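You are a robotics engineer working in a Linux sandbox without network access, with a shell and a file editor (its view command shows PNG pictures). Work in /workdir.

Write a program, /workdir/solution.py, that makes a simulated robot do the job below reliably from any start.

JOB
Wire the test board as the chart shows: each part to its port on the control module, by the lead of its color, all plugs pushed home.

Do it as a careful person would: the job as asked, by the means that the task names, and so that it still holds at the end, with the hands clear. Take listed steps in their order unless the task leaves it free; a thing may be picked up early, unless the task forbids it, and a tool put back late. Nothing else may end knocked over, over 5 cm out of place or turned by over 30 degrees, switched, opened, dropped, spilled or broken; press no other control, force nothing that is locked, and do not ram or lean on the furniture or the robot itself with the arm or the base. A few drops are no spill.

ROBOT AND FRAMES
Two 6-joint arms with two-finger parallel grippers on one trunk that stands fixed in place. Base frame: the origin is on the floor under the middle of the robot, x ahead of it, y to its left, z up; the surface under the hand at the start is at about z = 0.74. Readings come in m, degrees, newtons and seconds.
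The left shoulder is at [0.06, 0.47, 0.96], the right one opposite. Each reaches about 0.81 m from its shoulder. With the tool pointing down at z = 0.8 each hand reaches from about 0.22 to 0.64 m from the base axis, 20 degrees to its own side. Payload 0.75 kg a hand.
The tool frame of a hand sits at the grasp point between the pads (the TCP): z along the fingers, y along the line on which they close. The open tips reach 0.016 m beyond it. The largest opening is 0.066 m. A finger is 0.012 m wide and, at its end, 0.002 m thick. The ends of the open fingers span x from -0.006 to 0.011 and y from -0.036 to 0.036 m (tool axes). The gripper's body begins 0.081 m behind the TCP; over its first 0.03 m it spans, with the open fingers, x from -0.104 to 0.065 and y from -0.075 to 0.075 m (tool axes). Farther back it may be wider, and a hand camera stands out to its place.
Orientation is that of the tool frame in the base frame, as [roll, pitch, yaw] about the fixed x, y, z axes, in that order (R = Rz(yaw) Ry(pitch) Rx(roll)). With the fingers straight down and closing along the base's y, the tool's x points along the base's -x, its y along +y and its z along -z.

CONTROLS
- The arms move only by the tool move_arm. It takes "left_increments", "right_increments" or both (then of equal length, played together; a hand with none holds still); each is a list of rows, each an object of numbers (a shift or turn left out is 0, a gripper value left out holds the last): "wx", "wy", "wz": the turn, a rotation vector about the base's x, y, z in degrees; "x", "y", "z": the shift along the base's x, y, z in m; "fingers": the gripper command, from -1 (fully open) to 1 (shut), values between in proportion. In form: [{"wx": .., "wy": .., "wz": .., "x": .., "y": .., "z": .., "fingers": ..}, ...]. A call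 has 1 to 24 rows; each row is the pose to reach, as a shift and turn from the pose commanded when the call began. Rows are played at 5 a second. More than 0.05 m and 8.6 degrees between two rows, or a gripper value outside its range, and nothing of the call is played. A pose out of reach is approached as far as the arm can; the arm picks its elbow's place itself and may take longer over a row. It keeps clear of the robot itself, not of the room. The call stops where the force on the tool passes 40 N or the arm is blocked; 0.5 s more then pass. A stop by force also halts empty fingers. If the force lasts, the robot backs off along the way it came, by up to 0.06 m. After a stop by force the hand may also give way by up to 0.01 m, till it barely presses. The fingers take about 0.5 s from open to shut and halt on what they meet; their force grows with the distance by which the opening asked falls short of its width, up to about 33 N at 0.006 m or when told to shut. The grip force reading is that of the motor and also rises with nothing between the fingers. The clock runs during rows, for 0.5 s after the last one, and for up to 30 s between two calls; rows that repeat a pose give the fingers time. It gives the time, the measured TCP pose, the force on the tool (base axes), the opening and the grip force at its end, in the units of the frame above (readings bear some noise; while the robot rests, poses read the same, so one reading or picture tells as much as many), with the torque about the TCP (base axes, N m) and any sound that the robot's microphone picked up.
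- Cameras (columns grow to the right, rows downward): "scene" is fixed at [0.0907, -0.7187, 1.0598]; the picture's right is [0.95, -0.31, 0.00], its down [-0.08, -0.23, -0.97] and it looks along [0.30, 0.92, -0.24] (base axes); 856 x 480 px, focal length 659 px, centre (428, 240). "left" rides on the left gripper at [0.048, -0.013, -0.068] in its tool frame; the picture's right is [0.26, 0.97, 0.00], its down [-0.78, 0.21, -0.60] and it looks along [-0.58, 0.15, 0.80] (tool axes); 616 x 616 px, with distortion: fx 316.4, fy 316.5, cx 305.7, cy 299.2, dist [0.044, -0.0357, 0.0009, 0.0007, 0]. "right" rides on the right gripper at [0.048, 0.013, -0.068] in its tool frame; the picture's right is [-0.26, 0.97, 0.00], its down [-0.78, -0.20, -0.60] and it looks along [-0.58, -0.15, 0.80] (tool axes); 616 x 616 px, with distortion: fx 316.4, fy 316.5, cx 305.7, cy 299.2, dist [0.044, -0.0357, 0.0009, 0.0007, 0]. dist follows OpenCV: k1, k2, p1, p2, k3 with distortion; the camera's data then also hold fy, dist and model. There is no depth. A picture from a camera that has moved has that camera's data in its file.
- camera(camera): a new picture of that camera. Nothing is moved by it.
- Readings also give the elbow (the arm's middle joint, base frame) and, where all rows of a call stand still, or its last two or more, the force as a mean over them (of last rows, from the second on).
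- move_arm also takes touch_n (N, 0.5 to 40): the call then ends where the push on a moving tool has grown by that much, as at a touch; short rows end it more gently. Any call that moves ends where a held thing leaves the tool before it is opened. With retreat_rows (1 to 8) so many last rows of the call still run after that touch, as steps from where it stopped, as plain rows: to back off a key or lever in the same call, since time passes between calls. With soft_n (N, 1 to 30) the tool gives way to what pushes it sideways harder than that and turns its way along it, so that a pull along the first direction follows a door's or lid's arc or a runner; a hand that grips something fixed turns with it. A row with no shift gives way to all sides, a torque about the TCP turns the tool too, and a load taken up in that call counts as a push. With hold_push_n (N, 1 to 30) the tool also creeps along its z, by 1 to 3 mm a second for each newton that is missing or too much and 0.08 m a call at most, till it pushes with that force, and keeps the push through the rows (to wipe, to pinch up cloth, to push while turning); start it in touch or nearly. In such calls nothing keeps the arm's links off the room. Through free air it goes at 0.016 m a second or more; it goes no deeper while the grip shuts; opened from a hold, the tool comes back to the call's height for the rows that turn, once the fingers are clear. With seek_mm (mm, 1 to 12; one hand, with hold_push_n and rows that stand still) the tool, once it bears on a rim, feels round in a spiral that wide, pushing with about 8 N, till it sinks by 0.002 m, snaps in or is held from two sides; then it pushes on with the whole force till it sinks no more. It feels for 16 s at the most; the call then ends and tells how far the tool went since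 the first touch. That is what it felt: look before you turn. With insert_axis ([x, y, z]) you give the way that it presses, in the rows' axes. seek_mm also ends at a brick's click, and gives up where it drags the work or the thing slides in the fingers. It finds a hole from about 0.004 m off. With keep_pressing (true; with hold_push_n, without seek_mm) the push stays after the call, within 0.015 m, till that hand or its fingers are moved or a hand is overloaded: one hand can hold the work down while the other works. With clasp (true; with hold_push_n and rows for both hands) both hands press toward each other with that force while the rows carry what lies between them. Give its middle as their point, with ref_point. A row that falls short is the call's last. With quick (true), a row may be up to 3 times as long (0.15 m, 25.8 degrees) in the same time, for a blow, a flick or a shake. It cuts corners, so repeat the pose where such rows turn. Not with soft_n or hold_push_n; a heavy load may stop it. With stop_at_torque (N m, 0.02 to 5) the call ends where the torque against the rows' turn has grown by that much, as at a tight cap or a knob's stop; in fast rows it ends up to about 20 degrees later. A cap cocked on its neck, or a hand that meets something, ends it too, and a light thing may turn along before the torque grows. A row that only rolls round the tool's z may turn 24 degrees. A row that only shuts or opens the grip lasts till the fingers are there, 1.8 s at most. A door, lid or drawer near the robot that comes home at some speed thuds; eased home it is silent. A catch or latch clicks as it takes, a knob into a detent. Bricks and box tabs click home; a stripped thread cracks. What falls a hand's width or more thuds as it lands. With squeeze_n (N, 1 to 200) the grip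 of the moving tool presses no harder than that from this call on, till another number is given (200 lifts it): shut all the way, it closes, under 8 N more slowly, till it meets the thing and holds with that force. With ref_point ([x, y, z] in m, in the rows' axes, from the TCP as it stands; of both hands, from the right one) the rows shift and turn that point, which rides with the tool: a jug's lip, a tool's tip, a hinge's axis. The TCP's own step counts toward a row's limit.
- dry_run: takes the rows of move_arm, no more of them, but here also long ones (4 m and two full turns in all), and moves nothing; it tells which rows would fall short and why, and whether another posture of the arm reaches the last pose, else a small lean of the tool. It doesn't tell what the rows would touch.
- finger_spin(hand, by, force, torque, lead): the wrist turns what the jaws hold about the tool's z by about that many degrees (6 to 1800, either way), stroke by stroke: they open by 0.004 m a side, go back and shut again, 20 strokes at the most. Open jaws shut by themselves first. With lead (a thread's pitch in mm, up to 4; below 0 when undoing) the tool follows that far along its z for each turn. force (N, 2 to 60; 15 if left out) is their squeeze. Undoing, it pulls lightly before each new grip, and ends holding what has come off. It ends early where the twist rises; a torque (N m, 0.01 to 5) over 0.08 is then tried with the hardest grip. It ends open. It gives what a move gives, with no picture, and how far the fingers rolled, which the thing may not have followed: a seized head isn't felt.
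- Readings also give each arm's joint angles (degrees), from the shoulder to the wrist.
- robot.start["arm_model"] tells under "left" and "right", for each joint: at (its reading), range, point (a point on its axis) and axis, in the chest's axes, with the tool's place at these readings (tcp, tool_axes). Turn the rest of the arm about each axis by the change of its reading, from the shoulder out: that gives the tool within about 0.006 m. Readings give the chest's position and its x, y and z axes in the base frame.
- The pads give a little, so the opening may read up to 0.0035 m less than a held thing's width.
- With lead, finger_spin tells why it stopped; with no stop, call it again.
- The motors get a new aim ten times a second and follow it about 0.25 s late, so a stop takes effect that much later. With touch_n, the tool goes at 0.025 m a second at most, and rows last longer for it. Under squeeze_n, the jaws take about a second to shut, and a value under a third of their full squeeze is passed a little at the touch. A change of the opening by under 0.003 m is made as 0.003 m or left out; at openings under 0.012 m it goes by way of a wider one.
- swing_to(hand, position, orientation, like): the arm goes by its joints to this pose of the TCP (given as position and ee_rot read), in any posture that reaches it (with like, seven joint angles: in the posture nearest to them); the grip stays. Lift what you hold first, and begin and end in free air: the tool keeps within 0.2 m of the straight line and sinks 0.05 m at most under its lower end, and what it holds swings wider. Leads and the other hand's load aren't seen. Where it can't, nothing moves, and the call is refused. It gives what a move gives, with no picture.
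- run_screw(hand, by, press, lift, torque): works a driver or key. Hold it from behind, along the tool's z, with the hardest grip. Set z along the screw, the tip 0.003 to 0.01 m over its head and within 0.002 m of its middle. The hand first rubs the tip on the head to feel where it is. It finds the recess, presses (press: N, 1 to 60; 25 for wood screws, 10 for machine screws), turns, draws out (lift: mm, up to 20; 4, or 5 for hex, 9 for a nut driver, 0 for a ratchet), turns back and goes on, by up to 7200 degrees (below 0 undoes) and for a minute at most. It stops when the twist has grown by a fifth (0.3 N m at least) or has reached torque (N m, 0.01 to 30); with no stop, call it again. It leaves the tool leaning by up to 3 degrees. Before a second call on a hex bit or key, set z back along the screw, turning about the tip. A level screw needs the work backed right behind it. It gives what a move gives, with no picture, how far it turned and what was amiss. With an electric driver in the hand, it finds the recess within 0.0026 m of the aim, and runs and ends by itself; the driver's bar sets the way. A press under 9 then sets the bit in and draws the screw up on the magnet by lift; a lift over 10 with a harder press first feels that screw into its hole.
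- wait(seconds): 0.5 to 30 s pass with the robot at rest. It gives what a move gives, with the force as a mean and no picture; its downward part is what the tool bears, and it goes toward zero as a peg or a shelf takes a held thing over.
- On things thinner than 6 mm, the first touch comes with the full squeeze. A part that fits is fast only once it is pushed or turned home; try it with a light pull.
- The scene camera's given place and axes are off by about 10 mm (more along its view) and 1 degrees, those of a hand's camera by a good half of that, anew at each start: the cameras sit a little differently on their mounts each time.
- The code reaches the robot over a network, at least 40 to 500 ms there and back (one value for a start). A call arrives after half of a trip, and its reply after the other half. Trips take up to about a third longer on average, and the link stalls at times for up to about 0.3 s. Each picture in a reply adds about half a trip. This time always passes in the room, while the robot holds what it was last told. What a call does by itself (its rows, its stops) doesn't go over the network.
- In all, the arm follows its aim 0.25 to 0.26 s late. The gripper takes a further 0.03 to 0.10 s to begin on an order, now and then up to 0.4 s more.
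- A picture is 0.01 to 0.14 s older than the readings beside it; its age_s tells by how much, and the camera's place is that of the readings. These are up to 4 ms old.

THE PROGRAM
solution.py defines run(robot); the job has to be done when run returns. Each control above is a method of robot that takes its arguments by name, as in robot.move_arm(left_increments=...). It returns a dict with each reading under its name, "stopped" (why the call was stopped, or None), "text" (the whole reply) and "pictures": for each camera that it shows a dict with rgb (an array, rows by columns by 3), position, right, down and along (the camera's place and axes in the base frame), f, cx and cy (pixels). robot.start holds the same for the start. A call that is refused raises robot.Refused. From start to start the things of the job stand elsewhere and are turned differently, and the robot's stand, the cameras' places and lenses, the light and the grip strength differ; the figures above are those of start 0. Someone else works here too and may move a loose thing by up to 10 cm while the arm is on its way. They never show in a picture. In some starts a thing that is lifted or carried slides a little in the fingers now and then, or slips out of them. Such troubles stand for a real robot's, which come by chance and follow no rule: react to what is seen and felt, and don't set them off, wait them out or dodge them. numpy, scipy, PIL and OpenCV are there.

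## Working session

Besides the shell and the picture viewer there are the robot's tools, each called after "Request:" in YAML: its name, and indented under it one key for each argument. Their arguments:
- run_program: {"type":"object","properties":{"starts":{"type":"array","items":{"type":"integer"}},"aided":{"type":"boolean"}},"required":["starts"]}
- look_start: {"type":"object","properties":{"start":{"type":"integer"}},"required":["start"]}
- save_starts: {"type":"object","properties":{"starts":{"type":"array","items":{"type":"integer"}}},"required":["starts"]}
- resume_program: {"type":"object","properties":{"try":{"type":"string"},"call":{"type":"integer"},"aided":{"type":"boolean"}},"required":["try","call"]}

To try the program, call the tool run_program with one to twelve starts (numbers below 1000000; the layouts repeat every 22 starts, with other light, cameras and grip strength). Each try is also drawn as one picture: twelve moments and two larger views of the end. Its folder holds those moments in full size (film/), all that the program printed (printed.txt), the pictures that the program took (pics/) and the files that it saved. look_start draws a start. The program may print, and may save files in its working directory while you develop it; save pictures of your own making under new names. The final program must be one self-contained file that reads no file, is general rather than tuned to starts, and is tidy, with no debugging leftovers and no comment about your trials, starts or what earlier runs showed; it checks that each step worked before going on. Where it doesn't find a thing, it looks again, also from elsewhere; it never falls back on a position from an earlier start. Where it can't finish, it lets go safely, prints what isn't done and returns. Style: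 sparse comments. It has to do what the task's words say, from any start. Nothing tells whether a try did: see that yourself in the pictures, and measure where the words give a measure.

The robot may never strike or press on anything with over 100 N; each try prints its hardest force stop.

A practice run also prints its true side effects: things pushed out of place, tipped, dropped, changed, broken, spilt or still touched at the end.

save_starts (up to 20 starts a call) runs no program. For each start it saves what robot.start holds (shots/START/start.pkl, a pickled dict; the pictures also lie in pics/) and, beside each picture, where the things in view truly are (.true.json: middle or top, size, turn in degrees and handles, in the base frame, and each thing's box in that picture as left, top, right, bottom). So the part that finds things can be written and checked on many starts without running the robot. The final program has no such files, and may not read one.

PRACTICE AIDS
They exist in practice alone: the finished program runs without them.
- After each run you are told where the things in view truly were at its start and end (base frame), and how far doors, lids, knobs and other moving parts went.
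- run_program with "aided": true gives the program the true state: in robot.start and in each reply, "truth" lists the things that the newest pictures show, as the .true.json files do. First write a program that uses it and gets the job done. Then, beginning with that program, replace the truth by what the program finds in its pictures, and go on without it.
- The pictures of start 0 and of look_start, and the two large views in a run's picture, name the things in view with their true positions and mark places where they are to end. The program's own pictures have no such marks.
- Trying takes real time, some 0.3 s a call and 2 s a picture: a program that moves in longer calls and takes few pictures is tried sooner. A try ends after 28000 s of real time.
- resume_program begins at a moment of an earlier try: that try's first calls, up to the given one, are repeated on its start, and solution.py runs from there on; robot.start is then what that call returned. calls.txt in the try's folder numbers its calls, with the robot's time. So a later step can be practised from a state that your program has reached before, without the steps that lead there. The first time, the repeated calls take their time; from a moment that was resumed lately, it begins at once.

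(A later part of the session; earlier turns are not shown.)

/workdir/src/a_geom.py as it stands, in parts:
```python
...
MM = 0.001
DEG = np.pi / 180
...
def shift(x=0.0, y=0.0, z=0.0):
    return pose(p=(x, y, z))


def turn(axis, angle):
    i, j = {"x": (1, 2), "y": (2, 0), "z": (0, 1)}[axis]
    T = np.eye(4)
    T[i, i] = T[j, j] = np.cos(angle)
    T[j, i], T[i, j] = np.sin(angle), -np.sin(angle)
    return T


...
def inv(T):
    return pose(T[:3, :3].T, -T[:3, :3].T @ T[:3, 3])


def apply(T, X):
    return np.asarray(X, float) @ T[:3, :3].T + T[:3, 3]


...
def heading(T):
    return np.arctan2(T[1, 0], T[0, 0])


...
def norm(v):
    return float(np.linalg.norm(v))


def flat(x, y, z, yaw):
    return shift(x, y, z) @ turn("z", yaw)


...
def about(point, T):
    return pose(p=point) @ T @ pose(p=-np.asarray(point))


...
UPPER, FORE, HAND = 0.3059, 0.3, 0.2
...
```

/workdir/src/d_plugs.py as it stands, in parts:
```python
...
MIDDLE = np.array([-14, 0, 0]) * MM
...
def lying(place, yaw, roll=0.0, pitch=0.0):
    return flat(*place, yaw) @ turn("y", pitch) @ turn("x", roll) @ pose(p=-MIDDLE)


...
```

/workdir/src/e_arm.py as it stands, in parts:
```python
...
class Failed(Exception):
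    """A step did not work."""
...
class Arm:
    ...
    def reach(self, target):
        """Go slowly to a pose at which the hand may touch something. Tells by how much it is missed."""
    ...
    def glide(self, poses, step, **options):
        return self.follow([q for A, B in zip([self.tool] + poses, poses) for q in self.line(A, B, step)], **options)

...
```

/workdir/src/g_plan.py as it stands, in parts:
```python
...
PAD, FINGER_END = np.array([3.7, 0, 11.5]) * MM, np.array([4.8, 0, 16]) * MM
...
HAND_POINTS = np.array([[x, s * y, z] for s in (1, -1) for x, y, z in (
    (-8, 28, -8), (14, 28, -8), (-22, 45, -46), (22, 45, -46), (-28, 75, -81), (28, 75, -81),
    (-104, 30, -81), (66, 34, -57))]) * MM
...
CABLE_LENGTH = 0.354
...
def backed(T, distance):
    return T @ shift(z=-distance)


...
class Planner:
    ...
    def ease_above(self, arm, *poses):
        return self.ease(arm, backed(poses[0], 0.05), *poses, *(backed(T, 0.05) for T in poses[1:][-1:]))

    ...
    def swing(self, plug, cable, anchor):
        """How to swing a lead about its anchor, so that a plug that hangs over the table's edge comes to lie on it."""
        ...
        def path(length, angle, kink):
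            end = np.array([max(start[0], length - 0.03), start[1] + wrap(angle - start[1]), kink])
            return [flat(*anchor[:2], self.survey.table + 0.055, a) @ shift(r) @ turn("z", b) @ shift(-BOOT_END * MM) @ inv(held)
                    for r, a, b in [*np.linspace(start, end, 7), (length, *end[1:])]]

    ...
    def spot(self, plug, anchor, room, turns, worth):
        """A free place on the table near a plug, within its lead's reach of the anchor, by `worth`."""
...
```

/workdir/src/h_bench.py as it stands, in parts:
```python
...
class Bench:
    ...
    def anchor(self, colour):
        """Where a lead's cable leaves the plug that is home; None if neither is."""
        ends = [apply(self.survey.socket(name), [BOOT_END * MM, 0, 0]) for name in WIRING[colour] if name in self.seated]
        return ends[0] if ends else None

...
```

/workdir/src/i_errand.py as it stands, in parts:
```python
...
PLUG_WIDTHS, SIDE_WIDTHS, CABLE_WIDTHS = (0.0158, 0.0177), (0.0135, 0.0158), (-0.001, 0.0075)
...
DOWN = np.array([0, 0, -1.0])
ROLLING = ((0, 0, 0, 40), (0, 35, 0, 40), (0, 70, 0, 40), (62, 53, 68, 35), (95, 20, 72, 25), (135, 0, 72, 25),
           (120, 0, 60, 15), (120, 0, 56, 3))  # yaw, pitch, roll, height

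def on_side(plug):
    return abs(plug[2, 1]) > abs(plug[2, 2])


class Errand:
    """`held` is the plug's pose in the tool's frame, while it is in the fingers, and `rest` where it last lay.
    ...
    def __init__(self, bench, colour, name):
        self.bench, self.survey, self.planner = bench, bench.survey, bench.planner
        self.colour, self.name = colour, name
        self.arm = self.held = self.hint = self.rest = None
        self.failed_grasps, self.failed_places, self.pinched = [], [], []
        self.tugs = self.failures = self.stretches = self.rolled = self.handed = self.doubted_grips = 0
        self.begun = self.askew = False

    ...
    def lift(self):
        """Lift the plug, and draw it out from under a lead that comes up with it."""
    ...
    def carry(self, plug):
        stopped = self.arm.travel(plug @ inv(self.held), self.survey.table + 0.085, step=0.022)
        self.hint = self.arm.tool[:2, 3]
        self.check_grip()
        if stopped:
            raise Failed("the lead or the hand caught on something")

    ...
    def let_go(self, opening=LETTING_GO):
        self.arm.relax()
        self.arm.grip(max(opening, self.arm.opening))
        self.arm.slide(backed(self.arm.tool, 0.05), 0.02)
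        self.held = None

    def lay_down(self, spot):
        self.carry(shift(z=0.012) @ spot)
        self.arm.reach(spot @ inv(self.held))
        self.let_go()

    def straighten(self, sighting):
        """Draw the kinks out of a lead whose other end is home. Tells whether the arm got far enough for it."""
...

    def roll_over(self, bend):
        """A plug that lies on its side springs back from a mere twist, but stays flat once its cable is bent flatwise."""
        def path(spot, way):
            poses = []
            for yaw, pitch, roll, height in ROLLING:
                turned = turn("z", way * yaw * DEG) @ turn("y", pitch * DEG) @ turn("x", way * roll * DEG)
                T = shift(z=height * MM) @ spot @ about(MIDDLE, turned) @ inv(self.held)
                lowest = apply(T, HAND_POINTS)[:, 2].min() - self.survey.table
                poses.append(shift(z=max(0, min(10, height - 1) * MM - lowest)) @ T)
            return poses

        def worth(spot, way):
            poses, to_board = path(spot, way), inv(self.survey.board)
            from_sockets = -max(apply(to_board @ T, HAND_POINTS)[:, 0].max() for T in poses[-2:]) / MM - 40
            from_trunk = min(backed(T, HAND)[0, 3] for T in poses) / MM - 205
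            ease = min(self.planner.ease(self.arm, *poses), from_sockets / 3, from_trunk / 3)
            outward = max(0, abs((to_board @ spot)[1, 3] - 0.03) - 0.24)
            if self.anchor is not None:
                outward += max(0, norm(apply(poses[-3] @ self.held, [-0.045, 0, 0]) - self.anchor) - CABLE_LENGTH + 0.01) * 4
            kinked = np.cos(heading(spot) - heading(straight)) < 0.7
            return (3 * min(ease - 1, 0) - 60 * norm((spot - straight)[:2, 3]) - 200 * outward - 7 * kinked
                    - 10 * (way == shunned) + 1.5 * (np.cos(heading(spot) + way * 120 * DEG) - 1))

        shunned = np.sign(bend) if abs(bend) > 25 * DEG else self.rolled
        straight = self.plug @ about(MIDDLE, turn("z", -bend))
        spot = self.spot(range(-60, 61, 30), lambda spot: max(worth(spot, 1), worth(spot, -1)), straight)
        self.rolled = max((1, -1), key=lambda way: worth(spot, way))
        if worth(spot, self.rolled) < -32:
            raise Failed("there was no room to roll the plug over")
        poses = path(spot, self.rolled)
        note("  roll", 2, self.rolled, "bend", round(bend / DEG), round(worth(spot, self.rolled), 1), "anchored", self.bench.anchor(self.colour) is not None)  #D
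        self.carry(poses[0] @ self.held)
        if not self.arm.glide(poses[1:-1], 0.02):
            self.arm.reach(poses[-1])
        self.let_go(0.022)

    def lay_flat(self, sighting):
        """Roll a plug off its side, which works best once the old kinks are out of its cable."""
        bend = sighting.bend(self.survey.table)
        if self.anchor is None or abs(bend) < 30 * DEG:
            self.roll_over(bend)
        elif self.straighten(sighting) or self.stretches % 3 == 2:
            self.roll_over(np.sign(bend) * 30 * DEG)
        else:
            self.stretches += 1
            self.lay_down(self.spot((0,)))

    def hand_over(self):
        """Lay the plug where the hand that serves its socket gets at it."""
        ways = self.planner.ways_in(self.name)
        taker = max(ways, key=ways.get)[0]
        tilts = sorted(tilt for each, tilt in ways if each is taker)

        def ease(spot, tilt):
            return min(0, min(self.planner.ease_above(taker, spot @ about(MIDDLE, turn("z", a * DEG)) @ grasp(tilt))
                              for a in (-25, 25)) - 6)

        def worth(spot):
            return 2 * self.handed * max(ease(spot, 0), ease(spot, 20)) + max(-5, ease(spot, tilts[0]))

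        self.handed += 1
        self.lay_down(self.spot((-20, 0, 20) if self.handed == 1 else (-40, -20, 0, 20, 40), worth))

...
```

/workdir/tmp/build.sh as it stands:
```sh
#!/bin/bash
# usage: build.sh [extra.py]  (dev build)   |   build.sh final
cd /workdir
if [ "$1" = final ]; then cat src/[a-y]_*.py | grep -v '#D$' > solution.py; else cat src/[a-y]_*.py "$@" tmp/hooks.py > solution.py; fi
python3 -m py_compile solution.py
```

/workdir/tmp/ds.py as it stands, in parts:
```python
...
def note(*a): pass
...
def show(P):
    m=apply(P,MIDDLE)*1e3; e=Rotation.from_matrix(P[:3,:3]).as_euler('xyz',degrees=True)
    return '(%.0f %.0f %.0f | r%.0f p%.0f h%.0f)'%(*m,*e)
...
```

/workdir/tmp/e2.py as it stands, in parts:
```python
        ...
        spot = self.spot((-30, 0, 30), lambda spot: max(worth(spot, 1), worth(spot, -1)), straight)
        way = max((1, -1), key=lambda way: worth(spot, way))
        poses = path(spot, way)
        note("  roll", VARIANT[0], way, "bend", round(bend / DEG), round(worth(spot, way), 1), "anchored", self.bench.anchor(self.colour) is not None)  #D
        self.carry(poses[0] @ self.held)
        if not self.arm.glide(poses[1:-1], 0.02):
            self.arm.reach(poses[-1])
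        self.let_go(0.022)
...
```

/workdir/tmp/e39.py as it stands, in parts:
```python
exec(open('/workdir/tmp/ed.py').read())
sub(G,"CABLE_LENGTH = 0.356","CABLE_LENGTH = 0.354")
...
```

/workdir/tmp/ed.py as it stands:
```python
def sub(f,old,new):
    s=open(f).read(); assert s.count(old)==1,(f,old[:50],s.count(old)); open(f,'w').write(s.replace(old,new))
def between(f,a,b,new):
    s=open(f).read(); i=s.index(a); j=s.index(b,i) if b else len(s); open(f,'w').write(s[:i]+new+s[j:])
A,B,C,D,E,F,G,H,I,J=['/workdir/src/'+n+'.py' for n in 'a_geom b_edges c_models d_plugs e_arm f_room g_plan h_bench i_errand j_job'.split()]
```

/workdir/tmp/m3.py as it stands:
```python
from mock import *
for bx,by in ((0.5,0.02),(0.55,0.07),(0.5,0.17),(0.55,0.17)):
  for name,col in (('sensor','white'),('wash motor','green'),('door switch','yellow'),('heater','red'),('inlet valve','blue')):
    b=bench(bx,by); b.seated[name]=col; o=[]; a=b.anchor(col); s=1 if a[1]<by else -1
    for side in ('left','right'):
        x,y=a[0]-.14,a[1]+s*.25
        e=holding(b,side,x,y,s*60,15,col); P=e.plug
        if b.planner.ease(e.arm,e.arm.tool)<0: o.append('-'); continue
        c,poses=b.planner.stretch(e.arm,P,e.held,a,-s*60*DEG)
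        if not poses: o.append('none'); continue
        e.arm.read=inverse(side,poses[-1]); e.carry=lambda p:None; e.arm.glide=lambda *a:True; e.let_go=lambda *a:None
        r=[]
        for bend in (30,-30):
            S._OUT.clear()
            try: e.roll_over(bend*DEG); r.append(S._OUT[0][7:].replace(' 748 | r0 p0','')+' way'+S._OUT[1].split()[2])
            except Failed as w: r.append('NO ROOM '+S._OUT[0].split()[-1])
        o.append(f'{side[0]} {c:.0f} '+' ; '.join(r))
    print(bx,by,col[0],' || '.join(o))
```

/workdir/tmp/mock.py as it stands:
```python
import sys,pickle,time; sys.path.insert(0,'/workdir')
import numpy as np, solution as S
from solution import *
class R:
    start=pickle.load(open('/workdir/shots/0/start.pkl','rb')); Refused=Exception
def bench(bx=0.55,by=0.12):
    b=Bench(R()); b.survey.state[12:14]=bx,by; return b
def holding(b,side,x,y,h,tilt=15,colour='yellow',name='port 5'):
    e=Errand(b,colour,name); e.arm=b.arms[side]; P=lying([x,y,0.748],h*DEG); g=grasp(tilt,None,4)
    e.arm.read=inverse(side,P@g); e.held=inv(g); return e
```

```bash
cd /workdir && cat > tmp/st2.py <<'E'
import sys,re,glob
for f in sorted(glob.glob(f'/workdir/runs/{sys.argv[1]}*/trace.txt')):
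    L=[l.strip() for l in open(f)]; prov=False; hist=[]
    for i,s in enumerate(L):
        if s.startswith('SEATED'): hist=[]
        if s.startswith('PROVOKE'): prov=True
        if s.startswith('straighten'): hist.append('s'+s.split()[3])
        if s.startswith('spot'): spot=s
        if s.startswith('roll '):
            p=s.split(); nxt=next((m for m in L[i+1:] if m.startswith('grip') and float(m.split()[1])>.01),'grip 0'); w=float(nxt.split()[1])
            tk=next((m for m in L[i+1:] if m.startswith('take')),'')
            if not prov: print(f.split('/')[-2][9:],' '.join(hist),'| way',p[2],'bend',p[4],'worth',p[5],spot[5:].replace(' | r0 p0',''),'->','FLAT' if .0158<w<.0177 else 'side' if w<.0158 else '?',re.search(r'\(.*\)',tk)[0])
            hist.append('w'+p[2]); prov=False
E
python3 tmp/st2.py 029
```

```text
14 w1 w1 s130 s41 | way -1 bend 36 worth -23.0 (442 220 744 h-154) -23.0 -> FLAT (431 193 745 | r10 p5 h52)
16 w-1 s-147 s-41 | way 1 bend -31 worth -13.9 (322 330 744 h79) -13.9 -> FLAT (324 337 747 | r-65 p1 h155)
18 w1 s137 s14 | way -1 bend 23 worth -3.9 (312 65 743 h86) -63.9 -> FLAT (267 16 742 | r0 p-0 h-77)
2 s-103 | way 1 bend -27 worth -4.8 (347 226 744 h55) -4.8 -> FLAT (321 217 748 | r-21 p14 h150)
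5 w-1 s-150 s-13 w-1 s-141 s-8 | way 1 bend -32 worth -15.3 (390 188 743 h88) -15.3 -> FLAT (379 198 748 | r-3 p18 h-179)
5 w-1 s-72 s-21 | way 1 bend -31 worth -14.6 (376 293 744 h-126) -14.6 -> side (318 182 744 | r88 p0 h-102)
5 w-1 s-72 s-21 w1 s26 s-12 | way 1 bend -31 worth -14.0 (286 279 744 h-92) -14.0 -> FLAT (294 223 742 | r-1 p-1 h-9)
6 w-1 s-143 s-64 | way 1 bend -48 worth -13.1 (326 159 742 h70) -13.1 -> FLAT (341 164 741 | r-1 p0 h151)
6 w-1 s-163 s-36 | way 1 bend -37 worth -12.4 (325 218 742 h76) -12.4 -> FLAT (319 227 744 | r1 p17 h156)
7 w1 s115 s44 | way -1 bend 30 worth -9.4 (409 188 742 h-140) -9.4 -> FLAT (357 157 745 | r2 p12 h156)
7 w-1 s-141 s-26 | way -1 bend -24 worth -12.2 (351 324 743 h108) -12.2 -> side (359 320 743 | r90 p0 h13)
7 w-1 s-141 s-26 w-1 s-107 s-13 | way 1 bend -29 worth -11.9 (381 338 743 h76) -11.9 -> FLAT (382 337 747 | r3 p25 h172)
9 w-1 s-140 s-36 | way 1 bend -26 worth -4.8 (340 284 744 h83) -4.8 -> FLAT (325 272 746 | r-6 p16 h-172)
9 w-1 s-147 s-16 | way 1 bend -18 worth -12.2 (311 179 745 h64) -12.2 -> FLAT (302 194 747 | r-4 p16 h157)
9  | way -1 bend 3 worth -2.3 (280 269 746 h81) -2.3 -> FLAT (319 308 743 | r7 p-3 h1)
9 w-1 w-1 s-84 s-11 | way 1 bend -41 worth -13.4 (357 344 747 h90) -13.4 -> FLAT (348 345 751 | r21 p33 h-161)
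```

```bash
cd /workdir; cat > tmp/e40.py <<'E'
exec(open('/workdir/tmp/ed.py').read())
between(I,'ROLLING = (','\n\n\ndef on_side','''PLAIN_ROLL = ((0, 0, 0, 40), (0, 0, 35, 35), (0, 0, 72, 25), (0, 0, 60, 15), (0, 0, 58, 3))  # yaw, pitch, roll, height
CURLED_ROLL = ((0, 0, 0, 40), (0, 35, 0, 40), (0, 70, 0, 40), (62, 53, 68, 35), (95, 20, 72, 25), (135, 0, 72, 25),
               (120, 0, 60, 15), (120, 0, 56, 3))''')
sub(I,'''    def roll_over(self, bend):
        """A plug that lies on its side springs back from a mere twist, but stays flat once its cable is bent flatwise."""
''','''    def roll_over(self, bend, rolling):
        """Set the plug down past its tipping point, if possible the other way round than last time."""
''')
sub(I,"in ROLLING:","in rolling:")
sub(I,"- 10 * (way == shunned) + 1.5 * (np.cos(heading(spot) + way * 120 * DEG) - 1))","- 15 * (way == self.rolled) + 1.5 * (np.cos(heading(spot) + way * rolling[-1][0] * DEG) - 1))")
sub(I,"        shunned = np.sign(bend) if abs(bend) > 25 * DEG else self.rolled\n","")
sub(I,'''        self.rolled = max((1, -1), key=lambda way: worth(spot, way))
        if worth(spot, self.rolled) < -32:
            raise Failed("there was no room to roll the plug over")
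        poses = path(spot, self.rolled)
        note("  roll", 2, self.rolled, "bend", round(bend / DEG), round(worth(spot, self.rolled), 1), "anchored", self.bench.anchor(self.colour) is not None)  #D
''','''        way = max((1, -1), key=lambda way: worth(spot, way))
        if worth(spot, way) < -35:
            raise Failed("there was no room to roll the plug over")
        note("  roll", "curled" if rolling[-1][0] else "plain", way, "bend", round(bend / DEG), round(worth(spot, way), 1), "anchored", self.anchor is not None)  #D
        poses, self.rolled = path(spot, way), way
''')
between(I,'    def lay_flat(self, sighting):','    def hand_over','''    def lay_flat(self, sighting):
        """Roll a plug off its side. Kinks that hold it there are drawn out first, or else bent flatwise."""
        bend = sighting.bend(self.survey.table)
        self.rolled = self.rolled or np.sign(bend)
        if self.anchor is not None and abs(bend) > 40 * DEG:
            self.stretches += 1
            if not self.straighten(sighting) and self.stretches % 3:
                self.lay_down(self.spot((0,)))
                return
            bend = 0
        self.rolls += 1
        self.roll_over(bend, PLAIN_ROLL if self.rolls % 4 in (1, 2) and abs(bend) < 40 * DEG else CURLED_ROLL)

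''')
sub(I,"self.stretches = self.rolled =","self.stretches = self.rolls = self.rolled =")
E
python3 tmp/e40.py; tmp/build.sh; sed -i 's/for bend in (30,-30):/for e.rolled in (1,-1):/; s/e.roll_over(bend\*DEG)/e.roll_over(0,PLAIN_ROLL)/; s/((0.5,0.02),(0.55,0.07),(0.5,0.17),(0.55,0.17))/((0.5,0.02),(0.55,0.12))/' tmp/m3.py; cd tmp; time python3 m3.py
```

```text
0.5 0.02 w - || r 0 (420 0 h85) -10.3 way-1 ; (285 30 h55) -11.1 way1
0.5 0.02 g l 0 NO ROOM -57.0 ; (315 120 h115) -42.0 way1 || r 6 (420 0 h85) -13.3 way-1 ; (285 30 h55) -6.6 way1
0.5 0.02 y l 0 (315 180 h115) -30.9 way1 ; (315 180 h115) -15.9 way1 || -
0.5 0.02 r l 1 (285 -15 h-60) -13.7 way-1 ; (420 0 h-90) -11.7 way1 || r 1 NO ROOM -91.0 ; NO ROOM -106.0
0.5 0.02 b l 9 (285 45 h-70) -17.0 way-1 ; (405 0 h-100) -12.9 way1 || r 0 (300 -135 h-115) -31.1 way-1 ; NO ROOM -46.1
0.55 0.12 w l 0 NO ROOM -55.1 ; NO ROOM -40.1 || -
0.55 0.12 g l 0 (320 190 h115) -32.7 way1 ; (320 190 h115) -17.7 way1 || -
0.55 0.12 y l 0 (320 250 h115) -21.6 way1 ; (320 250 h115) -6.6 way1 || -
0.55 0.12 r l 0 (335 55 h-55) -10.8 way-1 ; (410 25 h-85) -6.6 way1 || -
0.55 0.12 b l 1 (290 10 h-60) -12.2 way-1 ; (410 -5 h-90) -7.8 way1 || -
real	1m46.814s
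user	1m40.085s
sys	0m0.192s
```

```bash
cd /workdir && cat > tmp/e41.py <<'E'
exec(open('/workdir/tmp/ed.py').read())
between(I,'    def roll_over(self, bend, rolling):','    def hand_over','''    def roll_over(self, bend, rollings):
        """Set the plug down past its tipping point, if possible the other way round than last time."""
        def path(spot, rolling, way):
            poses = []
            for yaw, pitch, roll, height in rolling:
                turned = turn("z", way * yaw * DEG) @ turn("y", pitch * DEG) @ turn("x", way * roll * DEG)
                T = shift(z=height * MM) @ spot @ about(MIDDLE, turned) @ inv(self.held)
                lowest = apply(T, HAND_POINTS)[:, 2].min() - self.survey.table
                poses.append(shift(z=max(0, min(10, height - 1) * MM - lowest)) @ T)
            return poses

        def worth(spot, rolling, way):
            poses, to_board = path(spot, rolling, way), inv(self.survey.board)
            from_sockets = -max(apply(to_board @ T, HAND_POINTS)[:, 0].max() for T in poses[-2:]) / MM - 40
            from_trunk = min(backed(T, HAND)[0, 3] for T in poses) / MM - 205
            ease = min(from_sockets / 3, from_trunk / 3)
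            ease = ease if ease < -12 else min(ease, self.planner.ease(self.arm, *poses))
            outward = max(0, abs((to_board @ spot)[1, 3] - 0.03) - 0.24)
            if self.anchor is not None:
                outward += 4 * max(0, norm(apply(poses[-3] @ self.held, [-0.05, 0, 0]) - self.anchor) - CABLE_LENGTH)
            kinked = np.cos(heading(spot) - heading(straight)) < 0.7
            return (3 * min(ease - 1, 0) - 60 * norm((spot - straight)[:2, 3]) - 200 * outward - 7 * kinked
                    - 20 * (way == self.rolled) - 10 * rollings.index(rolling)
                    + 1.5 * (np.cos(heading(spot) + way * rolling[-1][0] * DEG) - 1))

        choices = list(itertools.product(rollings, (1, -1)))
        straight = self.plug @ about(MIDDLE, turn("z", -bend))
        spot = self.spot(range(-60, 61, 30), lambda spot: max(worth(spot, *choice) for choice in choices), straight)
        rolling, way = max(choices, key=lambda choice: worth(spot, *choice))
        if worth(spot, rolling, way) < -45:
            raise Failed("there was no room to roll the plug over")
        note("  roll", "curled" if rolling[-1][0] else "plain", way, "bend", round(bend / DEG), round(worth(spot, rolling, way), 1), "anchored", self.anchor is not None)  #D
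        poses, self.rolled = path(spot, rolling, way), way
        self.carry(poses[0] @ self.held)
        if not self.arm.glide(poses[1:-1], 0.02):
            self.arm.reach(poses[-1])
        self.let_go(0.022)

    def lay_flat(self, sighting):
        """Roll a plug off its side. Kinks that hold it there are drawn out first, or else bent flatwise."""
        bend = sighting.bend(self.survey.table)
        self.rolled = self.rolled or np.sign(bend)
        if self.anchor is not None and abs(bend) > 40 * DEG:
            self.stretches += 1
            if not self.straighten(sighting) and self.stretches % 3:
                self.lay_down(self.spot((0,)))
                return
            bend = 0
        self.rolls += 1
        self.roll_over(bend, [PLAIN_ROLL] * int(self.rolls % 4 in (1, 2) and abs(bend) < 40 * DEG) + [CURLED_ROLL])

''')
E
python3 tmp/e41.py
cat > tmp/kinktest.py <<'E'

_bring=Errand.bring
def bring(self,sighting):
    self.flips=getattr(self,'flips',0)
    side=self.arm.opening<PLUG_WIDTHS[0]
    if side: self.flips=9
    if self.anchor is not None and self.flips<2 and self.colour!='green':
        self.flips+=1; note('  PROVOKE',self.flips)
        bend=sighting.bend(self.survey.table)
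        if abs(bend)>70*DEG and self.straighten(sighting): bend=0
        try: self.roll_over(bend,[CURLED_ROLL])
        finally: self.rolled=0
        return False
    return _bring(self,sighting)
Errand.bring=bring
PATIENCE=2500
E
tmp/build.sh tmp/kinktest.py; sed -i 's/e.roll_over(0,PLAIN_ROLL)/e.roll_over(0,[PLAIN_ROLL,CURLED_ROLL])/; s/+. way.+S._OUT\[1\].split()\[2\]/+" ".join([""]+S._OUT[1].split()[1:3])/;s/((0.5,0.02),(0.55,0.12))/((0.55,0.12),)/' tmp/m3.py; cd tmp; time python3 m3.py; cat > m4.py <<'E'
from mock import *
for bx,by,name,col,end in ((.55,.07,'door switch','yellow',(.25,0)),(.55,.17,'heater','red',(.25,.31)),(.5,.12,'door switch','yellow',(.2,-.03)),(.5,.02,'sensor','white',(.33,-.31)),(.5,.07,'inlet valve','blue',(.2,.1))):
    b=bench(bx,by); b.seated[name]=col; a=b.anchor(col); e=np.array(end); d=(a[:2]-e)/norm(a[:2]-e); ang=np.arctan2(d[1],d[0])
    cable=[(l,*(e+l*d),ang) for l in np.arange(.015,min(.22,norm(a[:2]-e)-.07),.005)]
    P=flat(*e,.745,ang+np.pi)@shift(.036); t=time.time(); r=b.planner.swing(P,cable,a)
    print(name,a.round(3),r and (r[0].side,(apply(r[1],FINGER_END)*1e3).round(),(r[-1]*1e3).round()),round(time.time()-t,1))
E
python3 m4.py
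```

```text
0.55 0.12 w l 0 (365 130 h85) -16.3 curled -1 ; (380 160 h55) -22.8 curled 1 || -
0.55 0.12 g l 0 (365 190 h85) -14.0 curled -1 ; (380 220 h85) -15.9 curled 1 || -
0.55 0.12 y l 0 (365 250 h85) -14.3 curled -1 ; (320 250 h115) -6.6 plain 1 || -
0.55 0.12 r l 0 (335 55 h-55) -10.8 plain -1 ; (410 25 h-85) -6.6 plain 1 || -
0.55 0.12 b l 1 (290 10 h-60) -12.2 plain -1 ; (410 -5 h-90) -7.8 plain 1 || -
door switch [ 0.5 -0.1  0.8] ('left', array([264.,  -4., 740.]), array([135., 145.,   0.])) 0.0
heater [0.5 0.4 0.8] ('left', array([264., 315., 740.]), array([ 134., -138.,    0.])) 0.0
door switch [ 0.5 -0.   0.8] ('left', array([215., -30., 740.]), array([139., 211.,   0.])) 0.0
sensor [ 0.5 -0.3  0.8] ('right', array([ 344., -304.,  740.]), array([ 66., 151.,   0.])) 0.1
inlet valve [0.5 0.2 0.8] ('left', array([218., 108., 740.]), array([ 127., -116.,    0.])) 0.5
real	1m27.114s
user	1m12.517s
sys	0m0.170s
```

```bash
cd /workdir && python3 - <<'E'
s=open('tmp/kinktest.py').read()
s=s.replace("    return _bring(self,sighting)","""    if self.anchor is not None and not self.flips and self.colour=='green':
        self.flips=1; self.lift()
        for dx,y,h in itertools.product((-.33,-.32,-.31),(-.08,-.05,-.12),(170,155,140,-170)):
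            P=lying(apply(self.survey.board,[dx,y,-.028]),h*DEG)
            if self.planner.ease_above(self.arm,P@inv(self.held))>0:
                note('  PROVOKE hang',show(P)); self.lay_down(P); return False
    return _bring(self,sighting)""")
open('tmp/kinktest.py','w').write(s)
E
tmp/build.sh tmp/kinktest.py
```

```text
(no output)
```

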